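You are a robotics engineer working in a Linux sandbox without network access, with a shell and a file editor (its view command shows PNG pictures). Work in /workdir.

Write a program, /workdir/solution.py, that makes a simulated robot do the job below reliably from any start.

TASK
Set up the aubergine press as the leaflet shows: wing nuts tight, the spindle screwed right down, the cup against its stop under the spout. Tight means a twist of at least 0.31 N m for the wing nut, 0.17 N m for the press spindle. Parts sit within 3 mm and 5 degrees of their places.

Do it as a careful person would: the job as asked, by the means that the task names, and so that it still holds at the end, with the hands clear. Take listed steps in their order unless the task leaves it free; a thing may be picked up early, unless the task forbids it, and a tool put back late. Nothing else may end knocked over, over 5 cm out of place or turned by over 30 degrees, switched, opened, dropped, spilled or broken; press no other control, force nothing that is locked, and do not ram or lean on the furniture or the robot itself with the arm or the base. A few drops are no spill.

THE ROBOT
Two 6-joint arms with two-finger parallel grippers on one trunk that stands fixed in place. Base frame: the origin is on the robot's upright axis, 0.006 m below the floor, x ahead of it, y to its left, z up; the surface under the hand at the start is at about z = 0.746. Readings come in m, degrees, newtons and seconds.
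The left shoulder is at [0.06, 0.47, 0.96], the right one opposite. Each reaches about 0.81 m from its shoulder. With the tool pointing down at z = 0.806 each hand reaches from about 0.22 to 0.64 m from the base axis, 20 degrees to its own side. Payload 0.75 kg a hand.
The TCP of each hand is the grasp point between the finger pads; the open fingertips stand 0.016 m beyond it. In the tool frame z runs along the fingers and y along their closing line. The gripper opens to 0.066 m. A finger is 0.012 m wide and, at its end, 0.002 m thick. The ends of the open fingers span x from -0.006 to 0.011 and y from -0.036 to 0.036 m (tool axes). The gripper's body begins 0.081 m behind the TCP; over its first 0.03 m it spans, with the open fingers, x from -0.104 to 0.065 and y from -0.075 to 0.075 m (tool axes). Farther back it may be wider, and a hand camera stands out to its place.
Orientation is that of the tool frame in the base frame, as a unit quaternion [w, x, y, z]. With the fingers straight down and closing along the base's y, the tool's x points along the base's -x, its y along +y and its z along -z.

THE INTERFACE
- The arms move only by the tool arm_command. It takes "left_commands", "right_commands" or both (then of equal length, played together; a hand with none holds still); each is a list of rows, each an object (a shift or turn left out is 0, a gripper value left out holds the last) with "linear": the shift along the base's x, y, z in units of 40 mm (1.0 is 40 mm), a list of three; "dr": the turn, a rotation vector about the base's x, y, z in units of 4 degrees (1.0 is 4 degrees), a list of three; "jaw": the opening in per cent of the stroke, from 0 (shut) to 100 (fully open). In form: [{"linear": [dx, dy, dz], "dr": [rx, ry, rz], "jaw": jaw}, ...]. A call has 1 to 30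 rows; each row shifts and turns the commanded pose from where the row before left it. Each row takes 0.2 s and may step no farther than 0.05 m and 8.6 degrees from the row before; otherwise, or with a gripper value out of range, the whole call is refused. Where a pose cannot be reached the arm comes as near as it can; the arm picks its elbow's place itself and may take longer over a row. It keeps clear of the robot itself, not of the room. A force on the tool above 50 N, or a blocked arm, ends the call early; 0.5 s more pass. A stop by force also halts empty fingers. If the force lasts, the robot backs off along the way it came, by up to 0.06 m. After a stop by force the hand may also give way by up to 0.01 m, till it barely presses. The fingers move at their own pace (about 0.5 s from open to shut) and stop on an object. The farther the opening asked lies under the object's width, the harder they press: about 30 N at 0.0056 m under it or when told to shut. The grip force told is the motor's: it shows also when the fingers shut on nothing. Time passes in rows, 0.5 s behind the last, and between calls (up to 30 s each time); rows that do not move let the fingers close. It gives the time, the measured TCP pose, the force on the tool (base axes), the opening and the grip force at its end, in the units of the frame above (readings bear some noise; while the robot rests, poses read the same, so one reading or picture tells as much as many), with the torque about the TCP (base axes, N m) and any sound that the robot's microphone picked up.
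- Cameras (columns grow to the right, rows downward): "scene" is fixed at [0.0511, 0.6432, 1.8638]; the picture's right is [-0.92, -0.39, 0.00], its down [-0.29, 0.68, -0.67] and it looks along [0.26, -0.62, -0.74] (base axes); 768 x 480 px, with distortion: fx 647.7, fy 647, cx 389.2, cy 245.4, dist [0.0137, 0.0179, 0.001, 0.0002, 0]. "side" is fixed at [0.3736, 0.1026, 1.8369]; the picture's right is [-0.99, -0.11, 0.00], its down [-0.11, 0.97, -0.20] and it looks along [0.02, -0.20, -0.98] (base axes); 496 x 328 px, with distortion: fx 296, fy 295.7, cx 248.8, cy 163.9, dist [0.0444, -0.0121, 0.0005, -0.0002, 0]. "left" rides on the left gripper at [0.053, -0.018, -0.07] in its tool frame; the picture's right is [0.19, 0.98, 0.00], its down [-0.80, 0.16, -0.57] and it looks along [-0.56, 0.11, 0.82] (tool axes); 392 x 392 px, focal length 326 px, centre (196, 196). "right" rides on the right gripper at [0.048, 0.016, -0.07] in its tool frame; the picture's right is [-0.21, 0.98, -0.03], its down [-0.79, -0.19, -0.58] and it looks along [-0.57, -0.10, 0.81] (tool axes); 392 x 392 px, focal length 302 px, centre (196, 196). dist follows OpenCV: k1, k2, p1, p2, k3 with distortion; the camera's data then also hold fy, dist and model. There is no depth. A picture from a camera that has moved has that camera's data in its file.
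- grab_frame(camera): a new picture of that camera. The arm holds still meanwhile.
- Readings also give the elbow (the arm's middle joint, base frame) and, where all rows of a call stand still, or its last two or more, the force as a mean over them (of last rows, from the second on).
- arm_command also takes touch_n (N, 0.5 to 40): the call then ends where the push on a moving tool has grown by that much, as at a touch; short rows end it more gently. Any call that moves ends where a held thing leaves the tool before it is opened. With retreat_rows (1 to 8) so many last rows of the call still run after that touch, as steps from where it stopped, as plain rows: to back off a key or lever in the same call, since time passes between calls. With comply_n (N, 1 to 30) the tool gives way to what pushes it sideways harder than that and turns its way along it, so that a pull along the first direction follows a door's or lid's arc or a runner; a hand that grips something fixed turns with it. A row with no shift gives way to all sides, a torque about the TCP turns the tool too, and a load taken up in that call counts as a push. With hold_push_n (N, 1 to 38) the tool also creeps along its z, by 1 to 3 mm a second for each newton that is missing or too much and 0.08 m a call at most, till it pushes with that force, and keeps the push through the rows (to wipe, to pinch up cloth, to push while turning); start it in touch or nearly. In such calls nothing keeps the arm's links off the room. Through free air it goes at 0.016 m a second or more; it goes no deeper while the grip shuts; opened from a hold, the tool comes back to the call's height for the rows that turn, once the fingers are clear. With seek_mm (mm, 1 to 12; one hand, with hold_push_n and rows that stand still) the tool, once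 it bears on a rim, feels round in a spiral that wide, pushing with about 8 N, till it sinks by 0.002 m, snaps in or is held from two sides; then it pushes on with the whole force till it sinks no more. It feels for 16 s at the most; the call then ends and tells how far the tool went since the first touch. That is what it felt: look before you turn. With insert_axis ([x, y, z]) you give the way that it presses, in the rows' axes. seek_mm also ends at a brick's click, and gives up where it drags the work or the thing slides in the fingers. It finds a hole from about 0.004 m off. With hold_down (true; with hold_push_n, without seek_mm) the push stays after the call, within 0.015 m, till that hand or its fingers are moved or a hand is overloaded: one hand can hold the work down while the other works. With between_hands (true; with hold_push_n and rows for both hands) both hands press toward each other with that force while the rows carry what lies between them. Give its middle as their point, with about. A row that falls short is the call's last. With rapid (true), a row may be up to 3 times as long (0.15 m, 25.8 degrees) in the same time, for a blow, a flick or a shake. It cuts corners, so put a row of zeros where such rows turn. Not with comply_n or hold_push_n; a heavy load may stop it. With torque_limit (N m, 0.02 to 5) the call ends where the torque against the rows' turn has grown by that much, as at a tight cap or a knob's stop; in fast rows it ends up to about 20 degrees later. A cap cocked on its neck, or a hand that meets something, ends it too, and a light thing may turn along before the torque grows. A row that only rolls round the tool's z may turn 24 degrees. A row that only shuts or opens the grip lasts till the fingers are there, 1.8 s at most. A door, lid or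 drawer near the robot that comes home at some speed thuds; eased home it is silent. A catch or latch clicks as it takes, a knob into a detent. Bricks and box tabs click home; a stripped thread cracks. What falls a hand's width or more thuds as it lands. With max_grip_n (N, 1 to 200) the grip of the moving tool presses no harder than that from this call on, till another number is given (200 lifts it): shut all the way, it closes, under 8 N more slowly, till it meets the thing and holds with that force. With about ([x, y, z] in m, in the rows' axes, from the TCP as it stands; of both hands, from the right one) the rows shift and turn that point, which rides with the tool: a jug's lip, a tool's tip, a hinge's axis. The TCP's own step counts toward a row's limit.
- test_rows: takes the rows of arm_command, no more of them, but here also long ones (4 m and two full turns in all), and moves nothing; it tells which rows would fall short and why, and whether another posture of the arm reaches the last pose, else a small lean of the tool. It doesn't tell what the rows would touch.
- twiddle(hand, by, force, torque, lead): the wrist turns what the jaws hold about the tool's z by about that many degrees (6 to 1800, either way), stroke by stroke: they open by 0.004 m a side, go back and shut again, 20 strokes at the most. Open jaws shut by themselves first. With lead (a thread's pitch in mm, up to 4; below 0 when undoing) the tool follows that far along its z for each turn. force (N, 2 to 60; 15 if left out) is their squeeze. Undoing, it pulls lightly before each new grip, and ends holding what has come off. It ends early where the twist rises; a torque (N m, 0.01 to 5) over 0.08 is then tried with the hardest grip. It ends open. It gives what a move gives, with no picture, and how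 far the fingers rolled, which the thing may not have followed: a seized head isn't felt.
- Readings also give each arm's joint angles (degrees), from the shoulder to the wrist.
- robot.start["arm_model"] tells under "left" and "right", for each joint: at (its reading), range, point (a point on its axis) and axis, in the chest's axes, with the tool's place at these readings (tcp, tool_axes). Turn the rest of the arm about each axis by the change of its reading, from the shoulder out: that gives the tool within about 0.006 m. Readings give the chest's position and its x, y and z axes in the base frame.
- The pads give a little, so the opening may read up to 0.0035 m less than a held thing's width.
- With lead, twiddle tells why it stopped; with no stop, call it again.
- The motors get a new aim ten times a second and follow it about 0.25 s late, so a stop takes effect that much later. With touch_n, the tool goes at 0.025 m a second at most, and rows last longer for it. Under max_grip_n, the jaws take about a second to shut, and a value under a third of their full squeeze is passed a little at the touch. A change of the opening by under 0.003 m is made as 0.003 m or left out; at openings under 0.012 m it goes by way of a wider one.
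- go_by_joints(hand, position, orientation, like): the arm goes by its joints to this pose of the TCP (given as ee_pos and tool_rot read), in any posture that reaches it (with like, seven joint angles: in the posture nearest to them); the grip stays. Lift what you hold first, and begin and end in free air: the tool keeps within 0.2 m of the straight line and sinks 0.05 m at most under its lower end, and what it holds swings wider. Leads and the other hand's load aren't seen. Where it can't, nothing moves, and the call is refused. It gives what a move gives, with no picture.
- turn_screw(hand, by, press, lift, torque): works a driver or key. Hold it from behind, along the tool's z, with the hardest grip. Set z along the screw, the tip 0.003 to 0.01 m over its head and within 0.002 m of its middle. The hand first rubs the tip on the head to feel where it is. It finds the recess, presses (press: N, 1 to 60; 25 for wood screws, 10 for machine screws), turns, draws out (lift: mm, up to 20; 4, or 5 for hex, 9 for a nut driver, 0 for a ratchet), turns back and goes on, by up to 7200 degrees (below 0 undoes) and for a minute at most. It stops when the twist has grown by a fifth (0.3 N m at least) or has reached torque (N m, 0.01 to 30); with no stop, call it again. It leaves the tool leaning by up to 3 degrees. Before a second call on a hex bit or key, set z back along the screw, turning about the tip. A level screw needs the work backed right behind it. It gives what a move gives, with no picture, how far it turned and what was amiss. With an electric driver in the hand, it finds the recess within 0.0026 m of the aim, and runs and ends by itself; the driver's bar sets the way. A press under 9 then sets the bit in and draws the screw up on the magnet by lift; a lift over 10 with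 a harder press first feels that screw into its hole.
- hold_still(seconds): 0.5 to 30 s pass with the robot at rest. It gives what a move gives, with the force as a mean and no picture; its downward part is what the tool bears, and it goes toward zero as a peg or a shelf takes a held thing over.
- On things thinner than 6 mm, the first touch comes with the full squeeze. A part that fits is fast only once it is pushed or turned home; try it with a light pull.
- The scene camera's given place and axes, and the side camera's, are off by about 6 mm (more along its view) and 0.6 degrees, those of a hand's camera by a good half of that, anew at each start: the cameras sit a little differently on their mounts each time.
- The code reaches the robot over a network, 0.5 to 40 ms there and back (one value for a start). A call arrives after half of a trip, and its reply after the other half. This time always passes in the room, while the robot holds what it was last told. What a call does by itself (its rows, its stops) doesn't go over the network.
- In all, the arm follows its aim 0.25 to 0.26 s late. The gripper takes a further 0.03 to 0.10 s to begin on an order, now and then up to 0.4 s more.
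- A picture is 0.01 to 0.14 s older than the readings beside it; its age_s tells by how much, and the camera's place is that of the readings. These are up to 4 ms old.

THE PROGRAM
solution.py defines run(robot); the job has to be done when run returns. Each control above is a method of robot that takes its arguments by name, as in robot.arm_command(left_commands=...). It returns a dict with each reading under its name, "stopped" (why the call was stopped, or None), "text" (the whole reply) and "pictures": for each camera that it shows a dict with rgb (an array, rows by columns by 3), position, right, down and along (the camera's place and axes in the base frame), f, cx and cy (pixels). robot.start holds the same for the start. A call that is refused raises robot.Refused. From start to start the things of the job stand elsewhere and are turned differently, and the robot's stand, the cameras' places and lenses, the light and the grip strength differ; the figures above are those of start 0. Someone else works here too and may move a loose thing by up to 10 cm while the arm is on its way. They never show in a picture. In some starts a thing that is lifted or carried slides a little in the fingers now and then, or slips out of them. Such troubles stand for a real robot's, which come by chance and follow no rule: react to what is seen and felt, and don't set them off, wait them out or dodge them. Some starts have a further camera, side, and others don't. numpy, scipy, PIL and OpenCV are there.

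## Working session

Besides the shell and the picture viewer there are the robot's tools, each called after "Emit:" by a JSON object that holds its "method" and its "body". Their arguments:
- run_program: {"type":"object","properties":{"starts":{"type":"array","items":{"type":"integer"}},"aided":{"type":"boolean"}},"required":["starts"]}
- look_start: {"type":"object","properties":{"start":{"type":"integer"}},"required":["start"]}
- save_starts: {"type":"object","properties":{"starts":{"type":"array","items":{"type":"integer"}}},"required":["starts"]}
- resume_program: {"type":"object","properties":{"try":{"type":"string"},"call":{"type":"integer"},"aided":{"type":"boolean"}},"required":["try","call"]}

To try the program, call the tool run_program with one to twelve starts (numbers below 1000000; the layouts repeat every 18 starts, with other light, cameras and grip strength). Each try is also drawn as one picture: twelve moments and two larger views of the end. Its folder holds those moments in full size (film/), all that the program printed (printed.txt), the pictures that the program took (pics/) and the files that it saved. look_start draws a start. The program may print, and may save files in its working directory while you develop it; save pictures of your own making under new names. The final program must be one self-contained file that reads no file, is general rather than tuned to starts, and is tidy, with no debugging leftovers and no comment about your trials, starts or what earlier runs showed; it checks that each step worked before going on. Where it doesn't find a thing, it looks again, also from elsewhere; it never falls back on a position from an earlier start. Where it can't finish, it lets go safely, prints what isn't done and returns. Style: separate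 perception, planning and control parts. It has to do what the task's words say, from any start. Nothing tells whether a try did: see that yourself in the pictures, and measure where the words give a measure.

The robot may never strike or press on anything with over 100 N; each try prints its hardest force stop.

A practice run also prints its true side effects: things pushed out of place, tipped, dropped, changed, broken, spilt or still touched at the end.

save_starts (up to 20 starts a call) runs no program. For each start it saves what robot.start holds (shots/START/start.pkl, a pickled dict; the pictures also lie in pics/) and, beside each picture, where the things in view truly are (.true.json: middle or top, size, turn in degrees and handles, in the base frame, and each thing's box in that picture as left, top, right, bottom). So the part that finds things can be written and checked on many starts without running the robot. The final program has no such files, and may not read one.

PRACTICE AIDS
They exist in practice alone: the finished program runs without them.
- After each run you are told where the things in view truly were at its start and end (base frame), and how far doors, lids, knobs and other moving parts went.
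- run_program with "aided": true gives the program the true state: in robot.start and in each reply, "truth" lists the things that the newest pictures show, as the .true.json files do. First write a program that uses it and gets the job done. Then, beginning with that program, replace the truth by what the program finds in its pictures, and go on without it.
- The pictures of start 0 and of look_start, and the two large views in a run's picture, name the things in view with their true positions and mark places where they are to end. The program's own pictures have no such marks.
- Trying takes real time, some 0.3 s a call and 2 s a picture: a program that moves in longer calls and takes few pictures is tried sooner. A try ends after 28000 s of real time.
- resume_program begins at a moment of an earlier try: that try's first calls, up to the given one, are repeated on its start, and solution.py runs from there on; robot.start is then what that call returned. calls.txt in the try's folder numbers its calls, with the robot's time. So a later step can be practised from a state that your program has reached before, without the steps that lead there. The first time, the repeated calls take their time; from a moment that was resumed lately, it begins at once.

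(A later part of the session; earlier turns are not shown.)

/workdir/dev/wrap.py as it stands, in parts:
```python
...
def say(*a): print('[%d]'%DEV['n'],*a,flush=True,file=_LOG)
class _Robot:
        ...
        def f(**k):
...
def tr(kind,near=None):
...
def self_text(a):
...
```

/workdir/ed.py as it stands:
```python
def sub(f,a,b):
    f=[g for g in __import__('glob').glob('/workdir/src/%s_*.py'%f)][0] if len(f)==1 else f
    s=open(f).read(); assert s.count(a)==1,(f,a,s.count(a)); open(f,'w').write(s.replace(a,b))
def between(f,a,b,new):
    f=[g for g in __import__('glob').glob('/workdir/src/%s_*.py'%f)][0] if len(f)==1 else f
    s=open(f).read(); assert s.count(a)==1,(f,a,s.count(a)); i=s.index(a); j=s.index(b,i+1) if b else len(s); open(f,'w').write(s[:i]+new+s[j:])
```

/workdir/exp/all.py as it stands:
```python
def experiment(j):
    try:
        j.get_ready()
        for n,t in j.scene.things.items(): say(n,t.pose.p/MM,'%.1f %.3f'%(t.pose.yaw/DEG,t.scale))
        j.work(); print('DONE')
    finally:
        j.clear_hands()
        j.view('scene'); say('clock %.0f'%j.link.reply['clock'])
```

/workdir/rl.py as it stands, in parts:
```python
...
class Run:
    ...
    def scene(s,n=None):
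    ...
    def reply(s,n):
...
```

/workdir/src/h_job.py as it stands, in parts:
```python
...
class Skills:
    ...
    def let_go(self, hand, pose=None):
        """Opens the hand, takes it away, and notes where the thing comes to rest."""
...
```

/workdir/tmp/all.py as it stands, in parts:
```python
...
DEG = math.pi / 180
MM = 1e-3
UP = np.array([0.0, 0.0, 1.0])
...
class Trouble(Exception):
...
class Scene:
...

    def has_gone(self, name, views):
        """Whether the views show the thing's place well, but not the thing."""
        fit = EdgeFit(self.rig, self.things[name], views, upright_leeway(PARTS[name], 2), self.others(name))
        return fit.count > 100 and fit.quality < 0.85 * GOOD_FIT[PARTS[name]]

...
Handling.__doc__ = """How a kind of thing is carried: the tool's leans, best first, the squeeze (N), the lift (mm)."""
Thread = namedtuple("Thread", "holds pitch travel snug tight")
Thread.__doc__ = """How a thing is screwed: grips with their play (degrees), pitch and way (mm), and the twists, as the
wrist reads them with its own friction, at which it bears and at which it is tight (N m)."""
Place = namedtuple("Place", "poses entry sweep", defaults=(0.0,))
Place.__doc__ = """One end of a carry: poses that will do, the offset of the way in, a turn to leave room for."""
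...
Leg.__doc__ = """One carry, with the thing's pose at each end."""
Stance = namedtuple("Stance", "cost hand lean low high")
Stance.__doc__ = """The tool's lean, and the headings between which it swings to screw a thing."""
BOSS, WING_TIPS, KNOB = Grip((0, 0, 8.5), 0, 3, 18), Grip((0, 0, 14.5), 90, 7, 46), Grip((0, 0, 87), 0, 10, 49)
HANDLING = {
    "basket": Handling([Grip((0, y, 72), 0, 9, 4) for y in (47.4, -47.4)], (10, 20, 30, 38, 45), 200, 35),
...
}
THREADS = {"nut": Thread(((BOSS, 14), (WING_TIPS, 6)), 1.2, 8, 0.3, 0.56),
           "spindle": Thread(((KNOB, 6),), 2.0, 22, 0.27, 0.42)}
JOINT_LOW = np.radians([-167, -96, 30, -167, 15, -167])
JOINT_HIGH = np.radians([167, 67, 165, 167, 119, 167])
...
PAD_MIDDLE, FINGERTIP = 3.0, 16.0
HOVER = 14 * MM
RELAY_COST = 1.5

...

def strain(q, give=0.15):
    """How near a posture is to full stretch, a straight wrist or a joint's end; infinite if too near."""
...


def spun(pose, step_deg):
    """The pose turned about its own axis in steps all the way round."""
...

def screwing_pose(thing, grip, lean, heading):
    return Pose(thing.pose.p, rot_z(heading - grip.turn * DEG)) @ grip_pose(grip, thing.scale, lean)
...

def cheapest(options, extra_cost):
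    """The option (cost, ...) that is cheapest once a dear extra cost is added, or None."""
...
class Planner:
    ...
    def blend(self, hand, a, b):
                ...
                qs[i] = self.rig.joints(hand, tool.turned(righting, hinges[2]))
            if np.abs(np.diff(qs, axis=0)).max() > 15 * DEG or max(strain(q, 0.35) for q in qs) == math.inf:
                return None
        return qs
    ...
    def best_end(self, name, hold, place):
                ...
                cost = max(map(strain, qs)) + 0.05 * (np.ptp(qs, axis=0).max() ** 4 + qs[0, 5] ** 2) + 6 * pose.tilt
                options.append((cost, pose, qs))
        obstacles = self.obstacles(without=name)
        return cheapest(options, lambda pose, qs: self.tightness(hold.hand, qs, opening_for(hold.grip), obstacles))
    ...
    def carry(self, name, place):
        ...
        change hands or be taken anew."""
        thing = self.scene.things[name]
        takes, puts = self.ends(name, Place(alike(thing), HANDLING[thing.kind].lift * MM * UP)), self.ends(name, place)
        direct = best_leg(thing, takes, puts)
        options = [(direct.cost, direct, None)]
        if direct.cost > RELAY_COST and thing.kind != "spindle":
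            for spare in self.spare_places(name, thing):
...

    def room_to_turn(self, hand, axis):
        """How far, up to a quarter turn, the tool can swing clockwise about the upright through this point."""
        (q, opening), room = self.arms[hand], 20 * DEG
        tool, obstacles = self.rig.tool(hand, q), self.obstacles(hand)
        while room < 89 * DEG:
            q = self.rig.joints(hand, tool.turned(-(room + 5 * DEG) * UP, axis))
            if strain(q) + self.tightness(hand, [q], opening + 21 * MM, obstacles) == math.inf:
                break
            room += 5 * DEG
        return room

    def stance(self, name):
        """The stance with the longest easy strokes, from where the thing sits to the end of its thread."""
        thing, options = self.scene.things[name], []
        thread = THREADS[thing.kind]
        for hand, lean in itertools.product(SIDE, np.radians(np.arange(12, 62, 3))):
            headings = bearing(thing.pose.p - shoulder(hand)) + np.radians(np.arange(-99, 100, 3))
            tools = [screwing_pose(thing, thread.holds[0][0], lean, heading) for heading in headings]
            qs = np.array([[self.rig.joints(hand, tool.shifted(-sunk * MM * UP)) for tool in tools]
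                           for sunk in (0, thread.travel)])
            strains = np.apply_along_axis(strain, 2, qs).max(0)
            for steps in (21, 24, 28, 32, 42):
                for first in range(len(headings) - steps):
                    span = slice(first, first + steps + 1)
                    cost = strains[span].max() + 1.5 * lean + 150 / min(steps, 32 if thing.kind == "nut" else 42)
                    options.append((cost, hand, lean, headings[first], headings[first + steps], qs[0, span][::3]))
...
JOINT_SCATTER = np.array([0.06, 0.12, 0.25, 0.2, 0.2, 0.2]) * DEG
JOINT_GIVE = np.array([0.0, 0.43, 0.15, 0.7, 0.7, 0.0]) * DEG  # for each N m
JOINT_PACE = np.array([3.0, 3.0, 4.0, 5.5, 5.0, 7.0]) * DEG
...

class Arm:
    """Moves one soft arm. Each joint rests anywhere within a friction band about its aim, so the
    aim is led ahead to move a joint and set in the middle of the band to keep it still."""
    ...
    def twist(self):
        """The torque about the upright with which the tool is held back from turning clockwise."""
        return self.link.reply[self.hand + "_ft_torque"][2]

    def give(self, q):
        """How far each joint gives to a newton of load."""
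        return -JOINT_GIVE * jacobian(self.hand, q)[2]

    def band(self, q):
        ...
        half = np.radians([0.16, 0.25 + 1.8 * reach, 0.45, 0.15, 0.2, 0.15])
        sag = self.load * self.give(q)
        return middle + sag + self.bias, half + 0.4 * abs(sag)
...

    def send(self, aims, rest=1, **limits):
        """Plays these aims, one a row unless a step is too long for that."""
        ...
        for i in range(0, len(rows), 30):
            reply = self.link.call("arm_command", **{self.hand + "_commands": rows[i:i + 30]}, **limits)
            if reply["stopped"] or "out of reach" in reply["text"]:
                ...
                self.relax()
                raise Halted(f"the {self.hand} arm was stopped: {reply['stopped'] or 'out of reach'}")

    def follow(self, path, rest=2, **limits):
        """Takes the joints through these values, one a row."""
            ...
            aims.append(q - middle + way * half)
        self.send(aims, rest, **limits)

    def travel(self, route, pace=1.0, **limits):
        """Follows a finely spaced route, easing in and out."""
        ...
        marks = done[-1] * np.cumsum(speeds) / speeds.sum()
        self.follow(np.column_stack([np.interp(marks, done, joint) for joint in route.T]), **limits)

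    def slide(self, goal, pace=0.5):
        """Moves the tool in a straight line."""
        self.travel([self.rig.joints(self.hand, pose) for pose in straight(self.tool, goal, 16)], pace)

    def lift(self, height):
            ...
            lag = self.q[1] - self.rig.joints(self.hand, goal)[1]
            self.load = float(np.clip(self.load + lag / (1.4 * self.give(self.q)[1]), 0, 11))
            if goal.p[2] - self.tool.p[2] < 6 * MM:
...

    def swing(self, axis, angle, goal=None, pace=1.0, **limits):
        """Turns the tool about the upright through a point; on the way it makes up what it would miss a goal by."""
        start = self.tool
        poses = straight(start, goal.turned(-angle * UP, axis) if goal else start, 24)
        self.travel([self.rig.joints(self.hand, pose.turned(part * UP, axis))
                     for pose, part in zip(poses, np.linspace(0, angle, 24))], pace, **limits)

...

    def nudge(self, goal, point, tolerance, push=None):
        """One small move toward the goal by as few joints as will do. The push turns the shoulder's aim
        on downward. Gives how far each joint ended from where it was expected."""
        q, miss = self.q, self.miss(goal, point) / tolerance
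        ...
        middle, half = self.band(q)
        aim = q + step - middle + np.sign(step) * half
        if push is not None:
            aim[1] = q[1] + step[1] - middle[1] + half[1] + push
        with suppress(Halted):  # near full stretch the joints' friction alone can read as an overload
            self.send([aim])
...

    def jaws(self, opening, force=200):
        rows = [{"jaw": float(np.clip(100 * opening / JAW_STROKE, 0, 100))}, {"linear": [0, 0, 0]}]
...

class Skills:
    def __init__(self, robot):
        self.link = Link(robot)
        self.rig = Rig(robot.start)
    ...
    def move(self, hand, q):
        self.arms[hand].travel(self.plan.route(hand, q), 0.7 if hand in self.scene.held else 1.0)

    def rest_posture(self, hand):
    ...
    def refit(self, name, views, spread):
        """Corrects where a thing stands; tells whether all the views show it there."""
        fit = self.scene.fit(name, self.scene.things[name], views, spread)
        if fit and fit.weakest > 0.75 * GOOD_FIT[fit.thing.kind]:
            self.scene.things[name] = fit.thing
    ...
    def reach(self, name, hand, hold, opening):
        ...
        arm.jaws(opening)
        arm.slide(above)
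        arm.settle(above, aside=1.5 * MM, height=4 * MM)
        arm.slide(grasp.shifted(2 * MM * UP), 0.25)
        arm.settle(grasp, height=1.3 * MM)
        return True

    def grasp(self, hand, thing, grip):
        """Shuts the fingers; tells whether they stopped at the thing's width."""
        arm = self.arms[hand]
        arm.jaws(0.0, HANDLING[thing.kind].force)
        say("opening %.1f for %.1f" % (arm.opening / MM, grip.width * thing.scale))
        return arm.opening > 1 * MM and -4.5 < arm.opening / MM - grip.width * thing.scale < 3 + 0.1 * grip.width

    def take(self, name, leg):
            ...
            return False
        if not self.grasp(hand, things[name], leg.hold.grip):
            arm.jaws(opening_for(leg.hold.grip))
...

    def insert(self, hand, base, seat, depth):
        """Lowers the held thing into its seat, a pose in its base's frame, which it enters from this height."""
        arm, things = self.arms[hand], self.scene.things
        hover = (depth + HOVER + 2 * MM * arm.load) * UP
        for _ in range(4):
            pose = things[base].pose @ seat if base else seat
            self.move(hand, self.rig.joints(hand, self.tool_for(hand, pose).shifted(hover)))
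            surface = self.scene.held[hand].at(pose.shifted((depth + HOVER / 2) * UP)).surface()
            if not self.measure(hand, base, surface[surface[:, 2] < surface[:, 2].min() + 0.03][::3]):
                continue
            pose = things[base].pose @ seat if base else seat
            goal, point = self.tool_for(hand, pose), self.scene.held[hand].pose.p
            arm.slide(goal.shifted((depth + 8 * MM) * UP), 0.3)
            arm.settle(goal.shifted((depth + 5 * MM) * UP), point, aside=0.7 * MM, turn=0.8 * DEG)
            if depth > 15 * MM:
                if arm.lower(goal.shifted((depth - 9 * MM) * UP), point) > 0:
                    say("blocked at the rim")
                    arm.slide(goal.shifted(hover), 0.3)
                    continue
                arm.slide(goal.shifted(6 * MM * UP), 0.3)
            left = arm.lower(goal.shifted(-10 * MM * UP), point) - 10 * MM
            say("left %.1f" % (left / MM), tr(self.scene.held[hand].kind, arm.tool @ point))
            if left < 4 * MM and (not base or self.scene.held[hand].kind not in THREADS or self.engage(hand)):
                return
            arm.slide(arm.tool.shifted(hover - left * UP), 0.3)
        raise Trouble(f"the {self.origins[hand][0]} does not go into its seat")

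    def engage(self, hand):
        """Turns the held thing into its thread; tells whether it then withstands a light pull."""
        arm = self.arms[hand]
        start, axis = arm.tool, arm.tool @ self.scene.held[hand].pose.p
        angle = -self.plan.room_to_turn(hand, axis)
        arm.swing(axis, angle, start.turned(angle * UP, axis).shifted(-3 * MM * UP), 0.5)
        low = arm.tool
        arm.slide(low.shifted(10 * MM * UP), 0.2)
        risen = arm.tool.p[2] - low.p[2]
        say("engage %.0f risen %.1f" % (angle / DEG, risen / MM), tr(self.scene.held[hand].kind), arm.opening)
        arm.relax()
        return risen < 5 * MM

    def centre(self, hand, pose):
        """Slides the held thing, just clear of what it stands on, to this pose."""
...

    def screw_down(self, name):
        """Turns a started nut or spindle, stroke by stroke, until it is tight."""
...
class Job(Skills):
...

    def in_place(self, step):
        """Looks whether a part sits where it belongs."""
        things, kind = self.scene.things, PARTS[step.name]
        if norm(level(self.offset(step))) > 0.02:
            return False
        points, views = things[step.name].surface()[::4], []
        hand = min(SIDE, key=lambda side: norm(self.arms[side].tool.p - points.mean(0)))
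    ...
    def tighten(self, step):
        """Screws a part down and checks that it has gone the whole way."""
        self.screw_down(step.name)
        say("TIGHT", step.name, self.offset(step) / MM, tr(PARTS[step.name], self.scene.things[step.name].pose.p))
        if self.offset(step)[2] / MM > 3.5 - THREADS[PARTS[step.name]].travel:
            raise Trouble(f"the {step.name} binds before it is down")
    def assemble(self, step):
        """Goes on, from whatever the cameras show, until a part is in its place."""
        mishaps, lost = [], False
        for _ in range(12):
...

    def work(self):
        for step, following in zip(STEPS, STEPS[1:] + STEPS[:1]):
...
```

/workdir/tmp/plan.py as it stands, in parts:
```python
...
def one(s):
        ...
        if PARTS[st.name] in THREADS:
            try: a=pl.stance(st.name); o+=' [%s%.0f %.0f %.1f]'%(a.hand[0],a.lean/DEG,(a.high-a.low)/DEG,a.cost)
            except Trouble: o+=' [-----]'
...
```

```bash
cd /workdir && cat > tmp/e.py <<'E'
from ed import *
# ---------- planning
between('f','Thread = namedtuple','Place = namedtuple','''Thread = namedtuple("Thread", "pitch travel")
Thread.__doc__ = """How far a thing sinks with each turn, and from where it is set on to where it is tight (mm)."""
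''')
between('f','Stance = namedtuple','HANDLING = {','''Stance = namedtuple("Stance", "hand lean heading")
Stance.__doc__ = """The hand that screws a thing, the tool's lean, and the heading from which its strokes are counted."""

BOSS, WING_TIPS, KNOB = Grip((0, 0, 8.5), 0, 3, 18), Grip((0, 0, 14.5), 90, 7, 46), Grip((0, 0, 87), 30, 10, 50)
''')
between('f','THREADS = {"nut"','JOINT_LOW','''THREADS = {"nut": Thread(1.25, 8.3), "spindle": Thread(2.0, 20.0)}
''')
sub('f','''HOVER = 14 * MM
''','''FINGER_END = np.array([PAD_MIDDLE, 0.0, FINGERTIP]) * MM
WING_RADIUS, WING_HEIGHT = 17.5, 13.0
WING_LEAD = 17 * DEG  # how far a pushed wing runs ahead of the fingers' end
SWEEP_END, KNOB_SWING = 28 * DEG, 30 * DEG
HOVER = 24 * MM
''')
between('f','def strain(','def spun','''def joint_room(q):
    """For each joint, how far it is from full stretch, a straight wrist or its end: 0 there, 1 when well clear."""
    return np.minimum(np.minimum(q - JOINT_LOW, JOINT_HIGH - q) / JOINT_RAMP, 1)


def strain(q):
    room = joint_room(q)
    return math.inf if room.min() < -0.15 else float(((1 - room) ** 2 - 10 * np.minimum(room, 0)).sum())


''')
sub('f','''            if np.abs(np.diff(qs, axis=0)).max() > 15 * DEG or max(strain(q, 0.35) for q in qs) == math.inf:
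''','''            room = joint_room(qs)
            if np.abs(np.diff(qs, axis=0)).max() > 15 * DEG or room.min() < min(room[[0, -1]].min(), -0.15) - 0.2:
''')
between('f','def screwing_pose','def cheapest','''def poke_pose(nut, stance, angle):
    """The tool's pose with the end of its shut fingers on the path of a nut's wings."""
    axes = tool_axes(stance.heading, stance.lean)
    offset = WING_RADIUS * along(stance.heading + angle) + WING_HEIGHT * UP
    return Pose(nut.pose.p + offset * nut.scale * MM - axes @ FINGER_END, axes)


def poke_place(nut, stance, tool):
    """The angle, the radius and the height (mm) of the fingers' end about a nut."""
    offset = (tool @ FINGER_END - nut.pose.p) / (nut.scale * MM)
    return wrap(bearing(offset) - stance.heading - 135 * DEG) + 135 * DEG, norm(offset[:2]), offset[2]


def squared(stance, angle):
    """The stance turned so that the fingers meet a wing more squarely from this angle, and that angle from it."""
    turn = 0.27 * (angle - 145 * DEG)
    return stance._replace(heading=stance.heading + turn), angle - turn


def stroke_start(thing, stance):
    """The angle at which the next stroke begins: behind a wing that can be pushed away, or on two flats of a knob."""
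    yaw = thing.pose.yaw - stance.heading
    if thing.kind == "nut":
        return wrap(yaw - 124 * DEG, math.pi) + 162 * DEG
    return min(wrap(yaw + (KNOB.turn - 12) * DEG, 60 * DEG) + 12 * DEG, KNOB_SWING + 6 * DEG)


def working_poses(thing, stance):
    """The tool's poses while it screws a thing, from the highest to the lowest."""
    if thing.kind == "nut":
        angles, top = np.radians([250, 195, 140, 85, 30]), HOVER
        poses = [poke_pose(thing, stance, a) for a in angles] + [poke_pose(thing, *squared(stance, a)) for a in angles]
    else:
        poses, top = [knob_pose(thing, stance, share * KNOB_SWING) for share in np.linspace(-1.2, 1.2, 9)], 0.0
    return [pose.shifted(height * UP) for height in (top, -THREADS[thing.kind].travel * MM) for pose in poses]


def knob_pose(spindle, stance, angle):
    square = rot_z(stance.heading + angle - KNOB.turn * DEG)
    return Pose(spindle.pose.p, square) @ grip_pose(KNOB, spindle.scale, stance.lean)


''')
sub('f','''                options.append((cost, pose, qs))
''','''                if name == "basket":  # far out, its weight adds so much friction that the arm can hardly lift it
                    cost += 200 * max(norm(level(tool.p - shoulder(hold.hand))) - 0.6, 0.0) ** 2
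                options.append((cost, pose, qs))
''')
between('f','    def room_to_turn',None,'''    def room_to_turn(self, hand, axis):
        """How far, up to a quarter turn, the tool can swing clockwise about the upright through this point."""
        (q, opening), room = self.arms[hand], 20 * DEG
        tool, obstacles = self.rig.tool(hand, q), self.obstacles(hand)
        while room < 89 * DEG:
            turned = tool.turned(-(room + 8 * DEG) * UP, axis)
            qs = [self.rig.joints(hand, turned.shifted(height * UP)) for height in (0.0, HOVER)]
            if max(map(strain, qs)) + self.tightness(hand, qs, opening + 21 * MM, obstacles) == math.inf:
                break
            room += 5 * DEG
        return room

    def stance(self, name):
        """The easiest stance from which a thing can be screwed all the way down."""
        thing, options = self.scene.things[name], []
        for hand, lean, turn in itertools.product(SIDE, range(24, 61, 3), range(-30, 31, 10)):
            stance = Stance(hand, lean * DEG, bearing(thing.pose.p - shoulder(hand)) + turn * DEG)
            qs = [self.rig.joints(hand, pose) for pose in working_poses(thing, stance)]
            options.append((max(map(strain, qs)) + 0.025 * lean + 0.01 * abs(turn), stance, qs))
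        obstacles, opening = self.obstacles(without=name), 0.0 if thing.kind == "nut" else JAW_STROKE
        best = cheapest(options, lambda stance, qs: self.tightness(stance.hand, qs[:len(qs) // 2], opening, obstacles))
        if best is None:
            raise Trouble(f"no hand can turn the {name}")
        return best[1]
''')
# ---------- control
sub('g','np.array([0.0, 0.43, 0.15, 0.7, 0.7, 0.0])','np.array([0.42, 0.43, 0.15, 0.7, 0.7, 0.0])')
sub('g','''class Arm:
''','''class Overloaded(Halted):
    """It did so for the force that it read; near full stretch the joints' friction alone can read as that much."""


def persist(move):
    """Makes a move, and takes it up again after a stop for force."""
    for _ in range(2):
        with suppress(Overloaded):
            return move()
    return move()


class Arm:
''')
sub('g','''        return self.link.reply[self.hand + "_ft_torque"][2]
''','''        fingers = self.tool.r[:, 2]  # the joint that rolls them has next to no friction
        return fingers @ self.link.reply[self.hand + "_ft_torque"] / fingers[2]
''')
sub('g','''    def give(self, q):
        """How far each joint gives to a newton of load."""
        return -JOINT_GIVE * jacobian(self.hand, q)[2]
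''','''    def give(self, q, force):
        """How far each joint gives to a force on the fingers' end."""
        return JOINT_GIVE * (force @ jacobian(self.hand, q, FINGER_END)[:3])
''')
sub('g','sag = self.load * self.give(q)','sag = self.give(q, -self.load * UP)')
sub('g','self.give(self.q)[1]','self.give(self.q, -UP)[1]')
sub('g','''                raise Halted(f"the {self.hand} arm was stopped: {reply['stopped'] or 'out of reach'}")
''','''                reason = reply["stopped"] or "out of reach"
                raise (Overloaded if "force" in reason else Halted)(f"the {self.hand} arm was stopped: {reason}")
''')
sub('g','''        self.travel([self.rig.joints(self.hand, pose) for pose in straight(self.tool, goal, 16)], pace)
''','''        persist(lambda: self.travel([self.rig.joints(self.hand, p) for p in straight(self.tool, goal, 16)], pace))
''')
sub('g','def nudge(self, goal, point, tolerance, push=None):','def nudge(self, goal, point, tolerance, push=None, force=(0.0, 0.0, 0.0)):')
sub('g','''        """One small move toward the goal by as few joints as will do. The push turns the shoulder's aim
        on downward. Gives''','''        """One small move toward the goal, with this force, by as few joints as will do. The push turns the
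        shoulder's aim on downward. Gives''')
sub('g','aim = q + step - middle + np.sign(step) * half','aim = q + step - middle + np.sign(step) * half + self.give(q, np.array(force))')
sub('g','with suppress(Halted):  # near full stretch the joints\' friction alone can read as an overload','with suppress(Overloaded):')
sub('g','''    def jaws(self''','''    def press(self, goal, force):
        """Pushes with this force on something that holds the fingers' end at the goal."""
        q = self.rig.joints(self.hand, goal)
        self.send([q - self.band(q)[0] + self.give(q, force)], rest=2)

    def jaws(self''')
for a in ('def send(self, aims, rest=1, **limits)','rows[i:i + 30]}, **limits)','def follow(self, path, rest=2, **limits)','self.send(aims, rest, **limits)','def travel(self, route, pace=1.0, **limits)','route.T]), **limits)','goal=None, pace=1.0, **limits)','24))], pace, **limits)'):
    sub('g',a,a.replace(', **limits',''))
sub('g','def follow(self, path, rest=2)','def follow(self, path)'); sub('g','self.send(aims, rest)','self.send(aims, rest=2)')
sub('g','angle, goal=None, pace=1.0)','angle, goal, pace=1.0)'); sub('g','axis) if goal else start, 24)','axis), 24)')
# ---------- skills
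sub('h','''        self.arms[hand].travel(self.plan.route(hand, q), 0.7 if hand in self.scene.held else 1.0)
''','''        persist(lambda: self.arms[hand].travel(self.plan.route(hand, q), 0.7 if hand in self.scene.held else 1.0))
''')
between('h','        fit = self.scene.fit(name, self.scene.things[name], views, spread)','        if fit and fit.weakest','''        thing = self.scene.things[name]
        fits = [self.scene.fit(name, thing.at(thing.pose.turned(turn * DEG * UP)), views, spread)
                for turn in ((0, 45, 90, 135) if thing.kind == "nut" else (0,))]
        fit = max(filter(None, fits), key=lambda f: f.quality + 0.04 * (f is fits[0]), default=None)
''')
sub('h','''        arm.slide(above)
        arm.settle(above, aside=1.5 * MM, height=4 * MM)
        arm.slide(grasp.shifted(2 * MM * UP), 0.25)
        arm.settle(grasp, height=1.3 * MM)
        return True
''','''        arm.slide(above)
        arm.relax()
        arm.settle(above, aside=1.5 * MM, height=4 * MM)
        if not self.scene.has_gone(name, [self.view(hand)], 0.6):
            arm.slide(grasp.shifted(2 * MM * UP), 0.25)
            if arm.tool.p[2] - grasp.p[2] < 12 * MM and arm.settle(grasp, height=1.3 * MM):
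                return True
        say("REACH failed", arm.miss(grasp, (0, 0, 0))[:3] / MM)
        arm.relax()
        self.withdraw(hand)
        return False
''')
sub('e','def has_gone(self, name, views):','def has_gone(self, name, views, share=0.85):'); sub('e','fit.quality < 0.85 * GOOD','fit.quality < share * GOOD')
sub('h','''    def grasp(self, hand, thing, grip):''','''    def grasp(self, hand, thing, grip, force):'''); sub('h','arm.jaws(0.0, HANDLING[thing.kind].force)','arm.jaws(0.0, force)')
sub('h','things[name], leg.hold.grip):','things[name], leg.hold.grip, HANDLING[PARTS[name]].force):')
between('h','    def insert(self','    def centre(','''    def insert(self, hand, base, seat, depth):
        """Lowers the held thing into its seat, a pose in its base's frame, which it enters from this height."""
        arm, things = self.arms[hand], self.scene.things
        for _ in range(4):
            pose = things[base].pose @ seat if base else seat
            hover = (depth + HOVER) * UP + 1.5 * MM * arm.load * unit(level(shoulder(hand) - pose.p))
            self.move(hand, self.rig.joints(hand, self.tool_for(hand, pose).shifted(hover)))
            arm.relax()
            surface = self.scene.held[hand].at(pose.shifted((depth + HOVER / 2) * UP)).surface()
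            if not self.measure(hand, base, surface[surface[:, 2] < surface[:, 2].min() + 0.03][::3]):
                continue
            pose = things[base].pose @ seat if base else seat
            goal, point = self.tool_for(hand, pose), self.scene.held[hand].pose.p
            if self.enter(arm, goal, point, depth):
                if not base or self.scene.held[hand].kind not in THREADS or self.engage(hand):
                    return
            arm.relax()
            arm.slide(arm.tool.shifted((depth + HOVER + arm.miss(goal, point)[2]) * UP), 0.3)
        raise Trouble(f"the {self.origins[hand][0]} does not go into its seat")

    def enter(self, arm, goal, point, depth):
        """Lines a held point up above a rim and lowers it to the goal; tells whether it got there."""
        arm.slide(goal.shifted((depth + 15 * MM) * UP), 0.3)
        arm.relax()
        arm.settle(goal.shifted((depth + 11 * MM) * UP), point, 0.9 * MM, 4 * MM, 0.8 * DEG)
        if depth > 15 * MM:
            if arm.lower(goal.shifted((depth - 9 * MM) * UP), point) > 0:
                say("blocked at the rim")
                return False
            arm.slide(goal.shifted(6 * MM * UP), 0.3)
        left = arm.lower(goal.shifted(-10 * MM * UP), point) - 10 * MM
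        say("left %.1f" % (left / MM), tr(self.scene.held[arm.hand].kind, arm.tool @ point))
        return left < 4 * MM

    def engage(self, hand):
        """Turns the held thing into its thread; tells whether it then withstands a light pull."""
        arm = self.arms[hand]
        start, axis = arm.tool, arm.tool @ self.scene.held[hand].pose.p
        angle = -self.plan.room_to_turn(hand, axis)
        arm.swing(axis, angle, start.turned(angle * UP, axis).shifted(-3 * MM * UP), 0.5)
        low = arm.tool
        try:
            arm.slide(low.shifted(10 * MM * UP), 0.2)
        except Halted:
            return True
        risen = arm.tool.p[2] - low.p[2]
        say("engage %.0f risen %.1f" % (angle / DEG, risen / MM), tr(self.scene.held[hand].kind, axis), arm.opening)
        arm.relax()
        return risen < 5 * MM

''')
between('h','    def screw_down(self',None,'''    def note_turn(self, name, yaw):
        """Notes that a thing has been turned clockwise to this yaw, and has sunk along its thread."""
        thing = self.scene.things[name]
        turn = wrap(yaw - thing.pose.yaw + 105 * DEG, math.pi) - 105 * DEG if thing.kind == "nut" else wrap(yaw - thing.pose.yaw)
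        sunk = THREADS[thing.kind].pitch * thing.scale * MM * turn / (2 * math.pi)
        self.scene.things[name] = thing.at(thing.pose.turned(turn * UP).shifted(sunk * UP))

    def screw_nut(self, name):
        """Pushes a started nut round by its wings, half a turn a stroke, until it is tight."""
        things, stance = self.scene.things, self.plan.stance(name)
        arm, bears = self.arms[stance.hand], False
        say("STANCE", stance.hand, np.degrees(stance[1:]), "%.0f" % (bearing(things[name].pose.p - shoulder(arm.hand)) / DEG))
        self.park(OTHER[arm.hand])
        arm.jaws(0.0)
        self.move(arm.hand, self.rig.joints(arm.hand, poke_pose(things[name], stance, math.pi).shifted(HOVER * UP)))
        for _ in range(40):
            self.refit(name, [self.view(arm.hand)], leeway((0.6, 0.6, 0.6), (0, 0, 10)))
            nut, angle = things[name], stroke_start(things[name], stance)
            facing, angle = squared(stance, angle) if bears else (stance, angle)
            say("STROKE", bears, "%.0f" % (angle / DEG), nut.pose.p / MM, "%.0f" % (nut.pose.yaw / DEG % 180), tr("nut", nut.pose.p))
            start = poke_pose(nut, facing, angle)
            arm.slide(start.shifted(HOVER * UP), 1.0)
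            arm.relax()
            arm.slide(start)
            arm.settle(start, FINGER_END, 1.5 * MM, 2 * MM, 3 * DEG, 4)
            stuck = sweep(arm, nut, facing)
            tight, bears = bears and stuck and press_home(arm, nut, facing), stuck
            self.note_turn(name, facing.heading + poke_place(nut, facing, arm.tool)[0] - WING_LEAD)
            arm.relax()
            if tight:
                return self.withdraw(arm.hand)
            arm.slide(arm.tool.shifted(HOVER * UP), 1.0)
            arm.slide(poke_pose(things[name], stance, math.pi).shifted(HOVER * UP), 1.0)
        raise Trouble(f"the {name} does not get tight")

    def screw_spindle(self, name):
        """Turns a started spindle by its knob, a sixth of a turn a stroke, until it is tight."""
        things, stance = self.scene.things, self.plan.stance(name)
        arm, start = self.arms[stance.hand], knob_pose(things[name], stance, stroke_start(things[name], stance))
        say("STANCE", stance.hand, np.degrees(stance[1:]), "%.0f" % (bearing(things[name].pose.p - shoulder(arm.hand)) / DEG))
        if not self.reach(name, arm.hand, things[name].pose.inverse() @ start, JAW_STROKE):
            raise Trouble(f"the {name} is not on its thread")
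        for _ in range(80):
            tight = False
            if self.grasp(arm.hand, things[name], KNOB, KNOB_SQUEEZE):
                before = arm.heading
                tight = wrench(arm, things[name], stance)
                self.note_turn(name, things[name].pose.yaw + arm.heading - before)
                say("stroke %.0f" % (wrap(arm.heading - before) / DEG), things[name].pose.p / MM, "%.0f" % (things[name].pose.yaw / DEG % 60), tr("spindle"))
            arm.relax()
            arm.jaws(JAW_STROKE)
            if tight:
                return self.withdraw(arm.hand)
            self.swing_back(name, stance)
        raise Trouble(f"the {name} does not get tight")

    def swing_back(self, name, stance):
        """Takes the open fingers round the knob to where the next stroke begins, as the hand's camera sees it."""
        arm, things = self.arms[stance.hand], self.scene.things
        angle = stroke_start(things[name], stance)
        for _ in range(3):
            turn = wrap(stance.heading + angle - arm.heading)
            arm.swing(things[name].pose.p, turn, knob_pose(things[name], stance, angle), 1.2)
            views = [self.view(arm.hand)]
            if not self.refit(name, views, leeway((0.7, 0.7, 0.7), (0, 0, 6))):
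                self.refit(name, views, leeway((2, 2, 2), (0, 0, 20)))
            planned, angle = angle, stroke_start(things[name], stance)
            if abs(angle - planned) < 6 * DEG:
                break
        arm.settle(knob_pose(things[name], stance, angle), (0, 0, 0), 1.5 * MM, 2 * MM, 2 * DEG, 6)


def sweep(arm, nut, stance):
    """Pushes a wing round to the far side with the fingers' end; tells whether it stuck on the way."""
    tolerance, step = np.array([1.2 * MM, 1.2 * MM, 1.5 * MM, 3 * DEG, 3 * DEG, 3 * DEG]), 20 * DEG
    angle, drag, stalls = poke_place(nut, stance, arm.tool)[0], 1.0, 0
    for _ in range(24):
        goal = max(angle - step, SWEEP_END)
        force = drag * along(stance.heading + goal - WING_LEAD - 90 * DEG)
        arm.nudge(poke_pose(nut, stance, goal), FINGER_END, tolerance, force=force)
        before, angle = angle, poke_place(nut, stance, arm.tool)[0]
        say("   sweep %.0f drag %.1f" % (angle / DEG, drag), np.array(poke_place(nut, stance, arm.tool)[1:]), tr("nut", nut.pose.p)[22:34], "%.0f" % norm(arm.link.reply[arm.hand + "_force"]))
        drag = float(np.clip(drag + 1.5 * (angle - goal) / step, 1, 8))
        stalls = stalls + 1 if before - angle < step / 4 else 0
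        if stalls == 3 or angle < SWEEP_END + step / 2:
            break
    return stalls == 3


def press_home(arm, nut, stance):
    """Pushes ever harder on a wing that has stuck; tells whether it bore the whole force far enough out."""
    first = angle = poke_place(nut, stance, arm.tool)[0]
    for share in (0.3, 0.5, 0.7, 0.85, 1.0, 1.0):
        force = share * WING_FORCE * along(stance.heading + angle - WING_LEAD - 90 * DEG)
        try:
            arm.press(poke_pose(nut, stance, angle), force)
        except Overloaded:
            return False
        angle, radius, height = poke_place(nut, stance, arm.tool)
        say("   press %.0f N: %.0f r %.1f z %.1f" % (share * WING_FORCE, angle / DEG, radius, height), tr("nut", nut.pose.p)[22:34], np.round(arm.link.reply[arm.hand + "_force"] @ rot_z(bearing(-force))), (arm.aim + arm.band(arm.q)[0] - arm.q) / DEG)
        if first - angle > 40 * DEG or not (14.5 < radius < 23 and 7 < height < 18):
            return False
    return True
''')
sub('h','''

class Skills:''','''WING_FORCE = 30  # N; on a wing that is a twist of about 0.5 N m
KNOB_SQUEEZE = 18  # N; the knob's lobes prise the fingers apart at about 0.45 N m


class Skills:''')
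# ---------- steps
between('i','        self.screw_down(step.name)','        say("TIGHT"','''        (self.screw_spindle if step.name == "spindle" else self.screw_nut)(step.name)
''')
sub('i','''        if self.offset(step)[2] / MM > 3.5 - THREADS[PARTS[step.name]].travel:''','''        thing = self.scene.things[step.name]
        if self.offset(step)[2] / MM > 2.5 * THREADS[thing.kind].pitch - THREADS[thing.kind].travel * thing.scale:''')
between('i','        mishaps, lost = [], False','    def work','''        mishaps, upset, lost = 0, False, False
        for _ in range(14):
            try:
                if upset:
                    lost = self.make_safe() or lost
                if lost and not self.near_place(step):
                    self.find(step.name)
                upset = lost = False
                if self.near_place(step) and self.in_place(step):
                    return self.tighten(step) if PARTS[step.name] in THREADS else None
                self.bring(step)
            except Trouble as mishap:
                say("MISHAP", mishap)
                mishaps, upset = mishaps + 1, True
                if mishaps == 5:
                    raise mishap
        raise Trouble(f"the {step.name} could not be brought to its place")

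''')
sub('i','''    def in_place(self, step):''','''    def near_place(self, step):
        return norm(level(self.offset(step))) < 0.02

    def in_place(self, step):''')
sub('i','''        if norm(level(self.offset(step))) > 0.02:
            return False
''','''        things[step.name] = things[step.name].at(things[step.name].pose.shifted(-max(self.offset(step)[2], 0) * UP))
''')
E
./py tmp/e.py && sed -i "s/o+=' \[%s%.0f %.0f %.1f\]'%(a.hand\[0\],a.lean\/DEG,(a.high-a.low)\/DEG,a.cost)/o+=' [%s%.0f %.0f]'%(a.hand[0],a.lean\/DEG,(a.heading-bearing(sc.things[st.name].pose.p-shoulder(a.hand)))\/DEG)/" tmp/plan.py && cat lib.py | head -20 && time ./py tmp/plan.py
```

```text
import glob,pickle,json,time,sys,os
_src=''.join(open(f).read() for f in sorted(glob.glob('/workdir/src/[a-z]_*.py')))
open('/workdir/tmp/all.py','w').write(_src)
exec(compile(_src,'/workdir/tmp/all.py','exec'))
np.set_printoptions(precision=2,suppress=True,linewidth=220)
from mont import mont
 0 sket r38 0.8|nger r42 0.5|tube r70 0.7|tube r50 0.2|sbar r20 0.4| nut l15 0.1 r34 0.4 [r36 0]| nut l40/98 5.0 r15 0.2 [r24 0]|ndle r25/30 0.2 [r24 0]|cup l48 1.5 13s
 1 sket l38 0.8|nger l35 0.2|tube r50 0.4 l50 0.2|tube r50 0.2|sbar r20 0.2 l49 1.1| nut l28 0.4 [l30 0]| nut l15 0.1 r34 0.5 [r39 0]|ndle r53/30 1.0 [l48 0]|cup l30 0.1 9s
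 2 sket l45 1.7|nger l42 0.4|tube r50 0.3 l50 0.3|tube r60 0.4|sbar r20 0.5 l49 2.7| nut l34 0.5 [l39 0]| nut l15 0.1 r34 0.6 [r42 0]|ndle r60/30 1.3 [l57 0]|cup l30 0.0 10s
 3 sket r38 1.4|nger l54 1.2|tube r78 2.1|tube r50 0.2|sbar r38 0.6| nut l46/14 1.3 [l48 0]| nut l15 0.2 r15 0.1 [r24 0]|ndle r39/30 0.4 [r39 0]|cup l30 0.1 8s
 4 sket l10 0.0 r30 0.3|nger l42 0.7 r35 0.2|tube r78 2.5|tube r50 0.2|sbar r44 0.7| nut l46 1.9 [r54 0]| nut l15 0.2 r22 0.1 [r24 0]|ndle r46/30 0.5 [r42 0]|cup l43 0.9 13s
 5 sket l10 0.0 r30 0.5|nger l46 0.5|tube r50 0.3 l60 0.4|tube r50 0.2|sbar r49 1.2| nut l40 0.5 [l42 0]| nut l15 0.2 r22 0.2 [r27 0]|ndle r46/30 0.6 [r48 0]|cup l30 0.0 9s
 6 sket l45 1.7|nger l42 0.4|tube r50 0.3 l50 0.3|tube r50 0.2|sbar r49 1.8| nut l34 0.5 [l39 0]| nut l15 0.1 r28 0.3 [r33 0]|ndle r53/30 0.7 [r54 0]|cup l30 0.1 10s
 7 sket l10 0.0 r20 0.1|nger l54 1.6|tube r50 0.3 l70 0.6|tube r50 0.2|sbar r38 0.5| nut l46 0.9 [r48 0]| nut l15/90 1.2 r15 0.0 [r24 0]|ndle r39/30 0.4 [r33 0]|cup l38 0.2 10s
 8 sket l10 0.0 r30 0.3|nger l50 0.8|tube r50 0.3 l60 0.4|tube r50 0.2|sbar r38 1.0| nut l40 0.9 [l45 0]| nut l15 0.2 r15 0.2 [r24 0]|ndle r39/30 0.4 [r39 0]|cup l30 0.0 9s
 9 sket l10 0.0 r20 0.1|nger l50 2.1 r25 0.1|tube r78 1.3|tube r50 0.2|sbar r30 0.4| nut l46/-14 2.2 [r45 0]| nut r40 1.1 [r24 0]|ndle r32/30 0.3 [r27 0]|cup l43 0.9 8s
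10 sket l45 2.3|nger l46 0.4|tube r50 0.3 l50 0.3|tube r50 0.2|sbar r49 2.6| nut l34 0.6 [l39 0]| nut l22 0.4 r34 0.5 [r39 0]|ndle r53/30 0.8 [r57 0]|cup l38 0.3 9s
11 sket l10 0.0 r30 0.5|nger l50 1.0|tube r50 0.3 l60 0.4|tube r50 0.2|sbar r49 1.5| nut l40 0.7 [l45 0]| nut l15 0.1 r28 0.2 [r27 0]|ndle r46/30 0.5 [r45 0]|cup l30 0.2 11s
12 sket l10 0.0 r30 0.4|nger l50 1.5|tube r50 0.4 l60 0.5|tube r50 0.2|sbar r44 0.9| nut l40 0.8 [l48 10]| nut l15 0.1 r22 0.1 [r24 0]|ndle r46/30 0.5 [r45 0]|cup l30 0.1 9s
13 sket l10 0.0 r30 0.6|nger l46 0.5|tube r50 0.3 l50 0.4|tube r50 0.2|sbar r49 0.8| nut l34 0.6 [l42 0]| nut l15 0.2 r22 0.2 [r27 0]|ndle r46/30 0.5 [r48 0]|cup l30 0.1 9s
14 sket l10 0.0 r30 0.7|nger l46 0.4|tube r50 0.4 l50 0.3|tube r50 0.2|sbar r49 1.3| nut l34 0.8 [l39 0]| nut l15 0.1 r22 0.3 [r27 0]|ndle r46/30 0.6 [r48 0]|cup l30 0.0 9s
15 sket r30 0.3|nger l54 1.9|tube r50 0.3 l60 0.6|tube r50 0.2|sbar r44 1.7| nut l46 0.8 [l51 10]| nut l34 0.8 r22 0.1 [r24 0]|ndle r39/30 0.5 [r42 0]|cup l30 0.2 10s
16 sket r30 0.4|nger l54 1.2|tube r78 2.0|tube r50 0.2|sbar r44 1.0| nut l46 1.3 [l48 0]| nut l15 0.1 r22 0.2 [r24 0]|ndle r46/30 0.5 [r42 0]|cup l30 0.2 8s
17 sket l45 2.2|nger l46 0.4|tube r50 0.3 l50 0.3|tube r50 0.2|sbar r49 1.8| nut l40 0.8 [l39 0]| nut l15 0.1 r28 0.4 [r33 0]|ndle r53/30 0.8 [r54 0]|cup l30 0.1 9s
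real	1m31.108s
user	2m54.189s
sys	0m0.403s
```

```bash
cd /workdir && cat > tmp/e.py <<'E'
from ed import *
between('h','    def note_turn(','        sunk = THREADS','''    def note_turn(self, name, turn):
        """Notes that a thing has been turned, and has gone along its thread."""
        thing = self.scene.things[name]
''')
sub('h','self.note_turn(name, facing.heading + poke_place(nut, facing, arm.tool)[0] - WING_LEAD)','self.note_turn(name, poke_place(nut, facing, arm.tool)[0] - angle + WING_GAP)')
sub('h','self.note_turn(name, things[name].pose.yaw + arm.heading - before)','self.note_turn(name, wrap(arm.heading - before))')
sub('f','''WING_LEAD = 17 * DEG  # how far a pushed wing runs ahead of the fingers' end
''','''WING_LEAD, WING_GAP = 17 * DEG, 21 * DEG  # a pushed wing runs ahead of the fingers' end; they set in farther back
''')
sub('f','return wrap(yaw - 124 * DEG, math.pi) + 162 * DEG','return wrap(yaw - 124 * DEG, math.pi) + 124 * DEG + WING_LEAD + WING_GAP')
open('src/h_job.py','a').write('''

def wrench(arm, spindle, stance):
    """Turns the gripped knob to the stroke's end; tells whether it stopped so hard that it prised the fingers apart."""
    narrowest = arm.opening
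    for _ in range(7):
        angle = wrap(arm.heading - stance.heading)
        if angle < 3 * DEG - KNOB_SWING:
            break
        goal = max(angle - 16 * DEG, -KNOB_SWING)
        arm.swing(spindle.pose.p, goal - angle, knob_pose(spindle, stance, goal))
        say("   wrench", self_text(arm), tr("spindle")[22:34])
        narrowest = min(narrowest, arm.opening)
        if arm.opening > narrowest + 1.2 * MM and arm.twist > 0.17:
            return True
    return False
''')
E
./py tmp/e.py; cat > exp/s4.py <<'E'
def experiment(j):
    h='left'; a=j.arms[h]; a.load=0; things=j.scene.things; step=STEPS[5]
    a.relax()
    held=j.scene.held[h]; point=held.pose.p
    pose=Pose(things['press'].point(*step.point),rot_z((a.tool@held.pose).yaw)); goal=j.tool_for(h,pose)
    say(j.enter(a,goal,point,0.0),j.engage(h))
    j.let_go(h,Pose(pose.p,rot_z((a.tool@held.pose).yaw)))
    for step in STEPS[5:]:
        say("=====", step.name, "clock %.0f" % j.link.reply["clock"]); j.assemble(step); j.scene.loose.remove(step.name)
    j.clear_hands()
E
python3 build.py s4 014_start12 497
```

```text
497 arm_command experiment>work>assemble>bring>insert>measure>park>move>travel>follow
ATTR? {'pt', '_replace', 'detectAndCompute'}
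```

Emit:
{"method": "resume_program", "body": {"try": "014_start12", "call": 497, "aided": true}}

```text
start 12: the program ran to its end; ended at 1452 s after 391 calls; force stops 0; side effects: the hand isn't clear of press bar; picture: runs/020_start12/film.png
truly, at the start (base frame, m): press basket middle [0.491, 0.196, 0.778], turned -65.0 degrees; wooden plunger middle [0.702, 0.18, 0.762], turned -96.0 degrees; spacer tube middle [0.571, -0.245, 0.843], turned -167.0 degrees; spacer tube middle [0.576, -0.282, 0.843], turned 90.0 degrees; crossbar middle [0.382, -0.374, 0.749], turned -109.0 degrees; drip cup middle [0.576, 0.215, 0.76], turned -67.0 degrees; wing nut middle [0.497, 0.328, 0.752], turned -96.0 degrees; wing nut middle [0.636, 0.302, 0.752], turned -158.0 degrees; press spindle middle [0.615, -0.358, 0.79], turned 150.0 degrees; peg block middle [0.601, -0.305, 0.766], turned -75.0 degrees
truly, at the end (base frame, m): press basket middle [0.563, -0.061, 0.845], turned -131.0 degrees; wooden plunger middle [0.562, -0.062, 0.877], turned -83.0 degrees; spacer tube middle [0.552, -0.142, 0.828], turned -155.0 degrees; spacer tube middle [0.575, 0.022, 0.828], turned 114.0 degrees; crossbar middle [0.564, -0.059, 0.908], turned 82.0 degrees; drip cup middle [0.576, 0.215, 0.76], turned -67.0 degrees; wing nut middle [0.575, 0.022, 0.923], turned 126.0 degrees; wing nut middle [0.636, 0.302, 0.752], turned -158.0 degrees; press spindle middle [0.615, -0.358, 0.79], turned 150.0 degrees; press leaflet middle [0.846, -0.174, 0.876], turned -89.0 degrees; peg block middle [0.601, -0.305, 0.766], turned -75.0 degrees
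FAILED 888 Halted('the left arm was stopped: stopped in row 3 (left hand): the arm was blocked; the commanded pose is now the measured one') assemble>assemble>tighten>screw_nut>press_home>press>send
```

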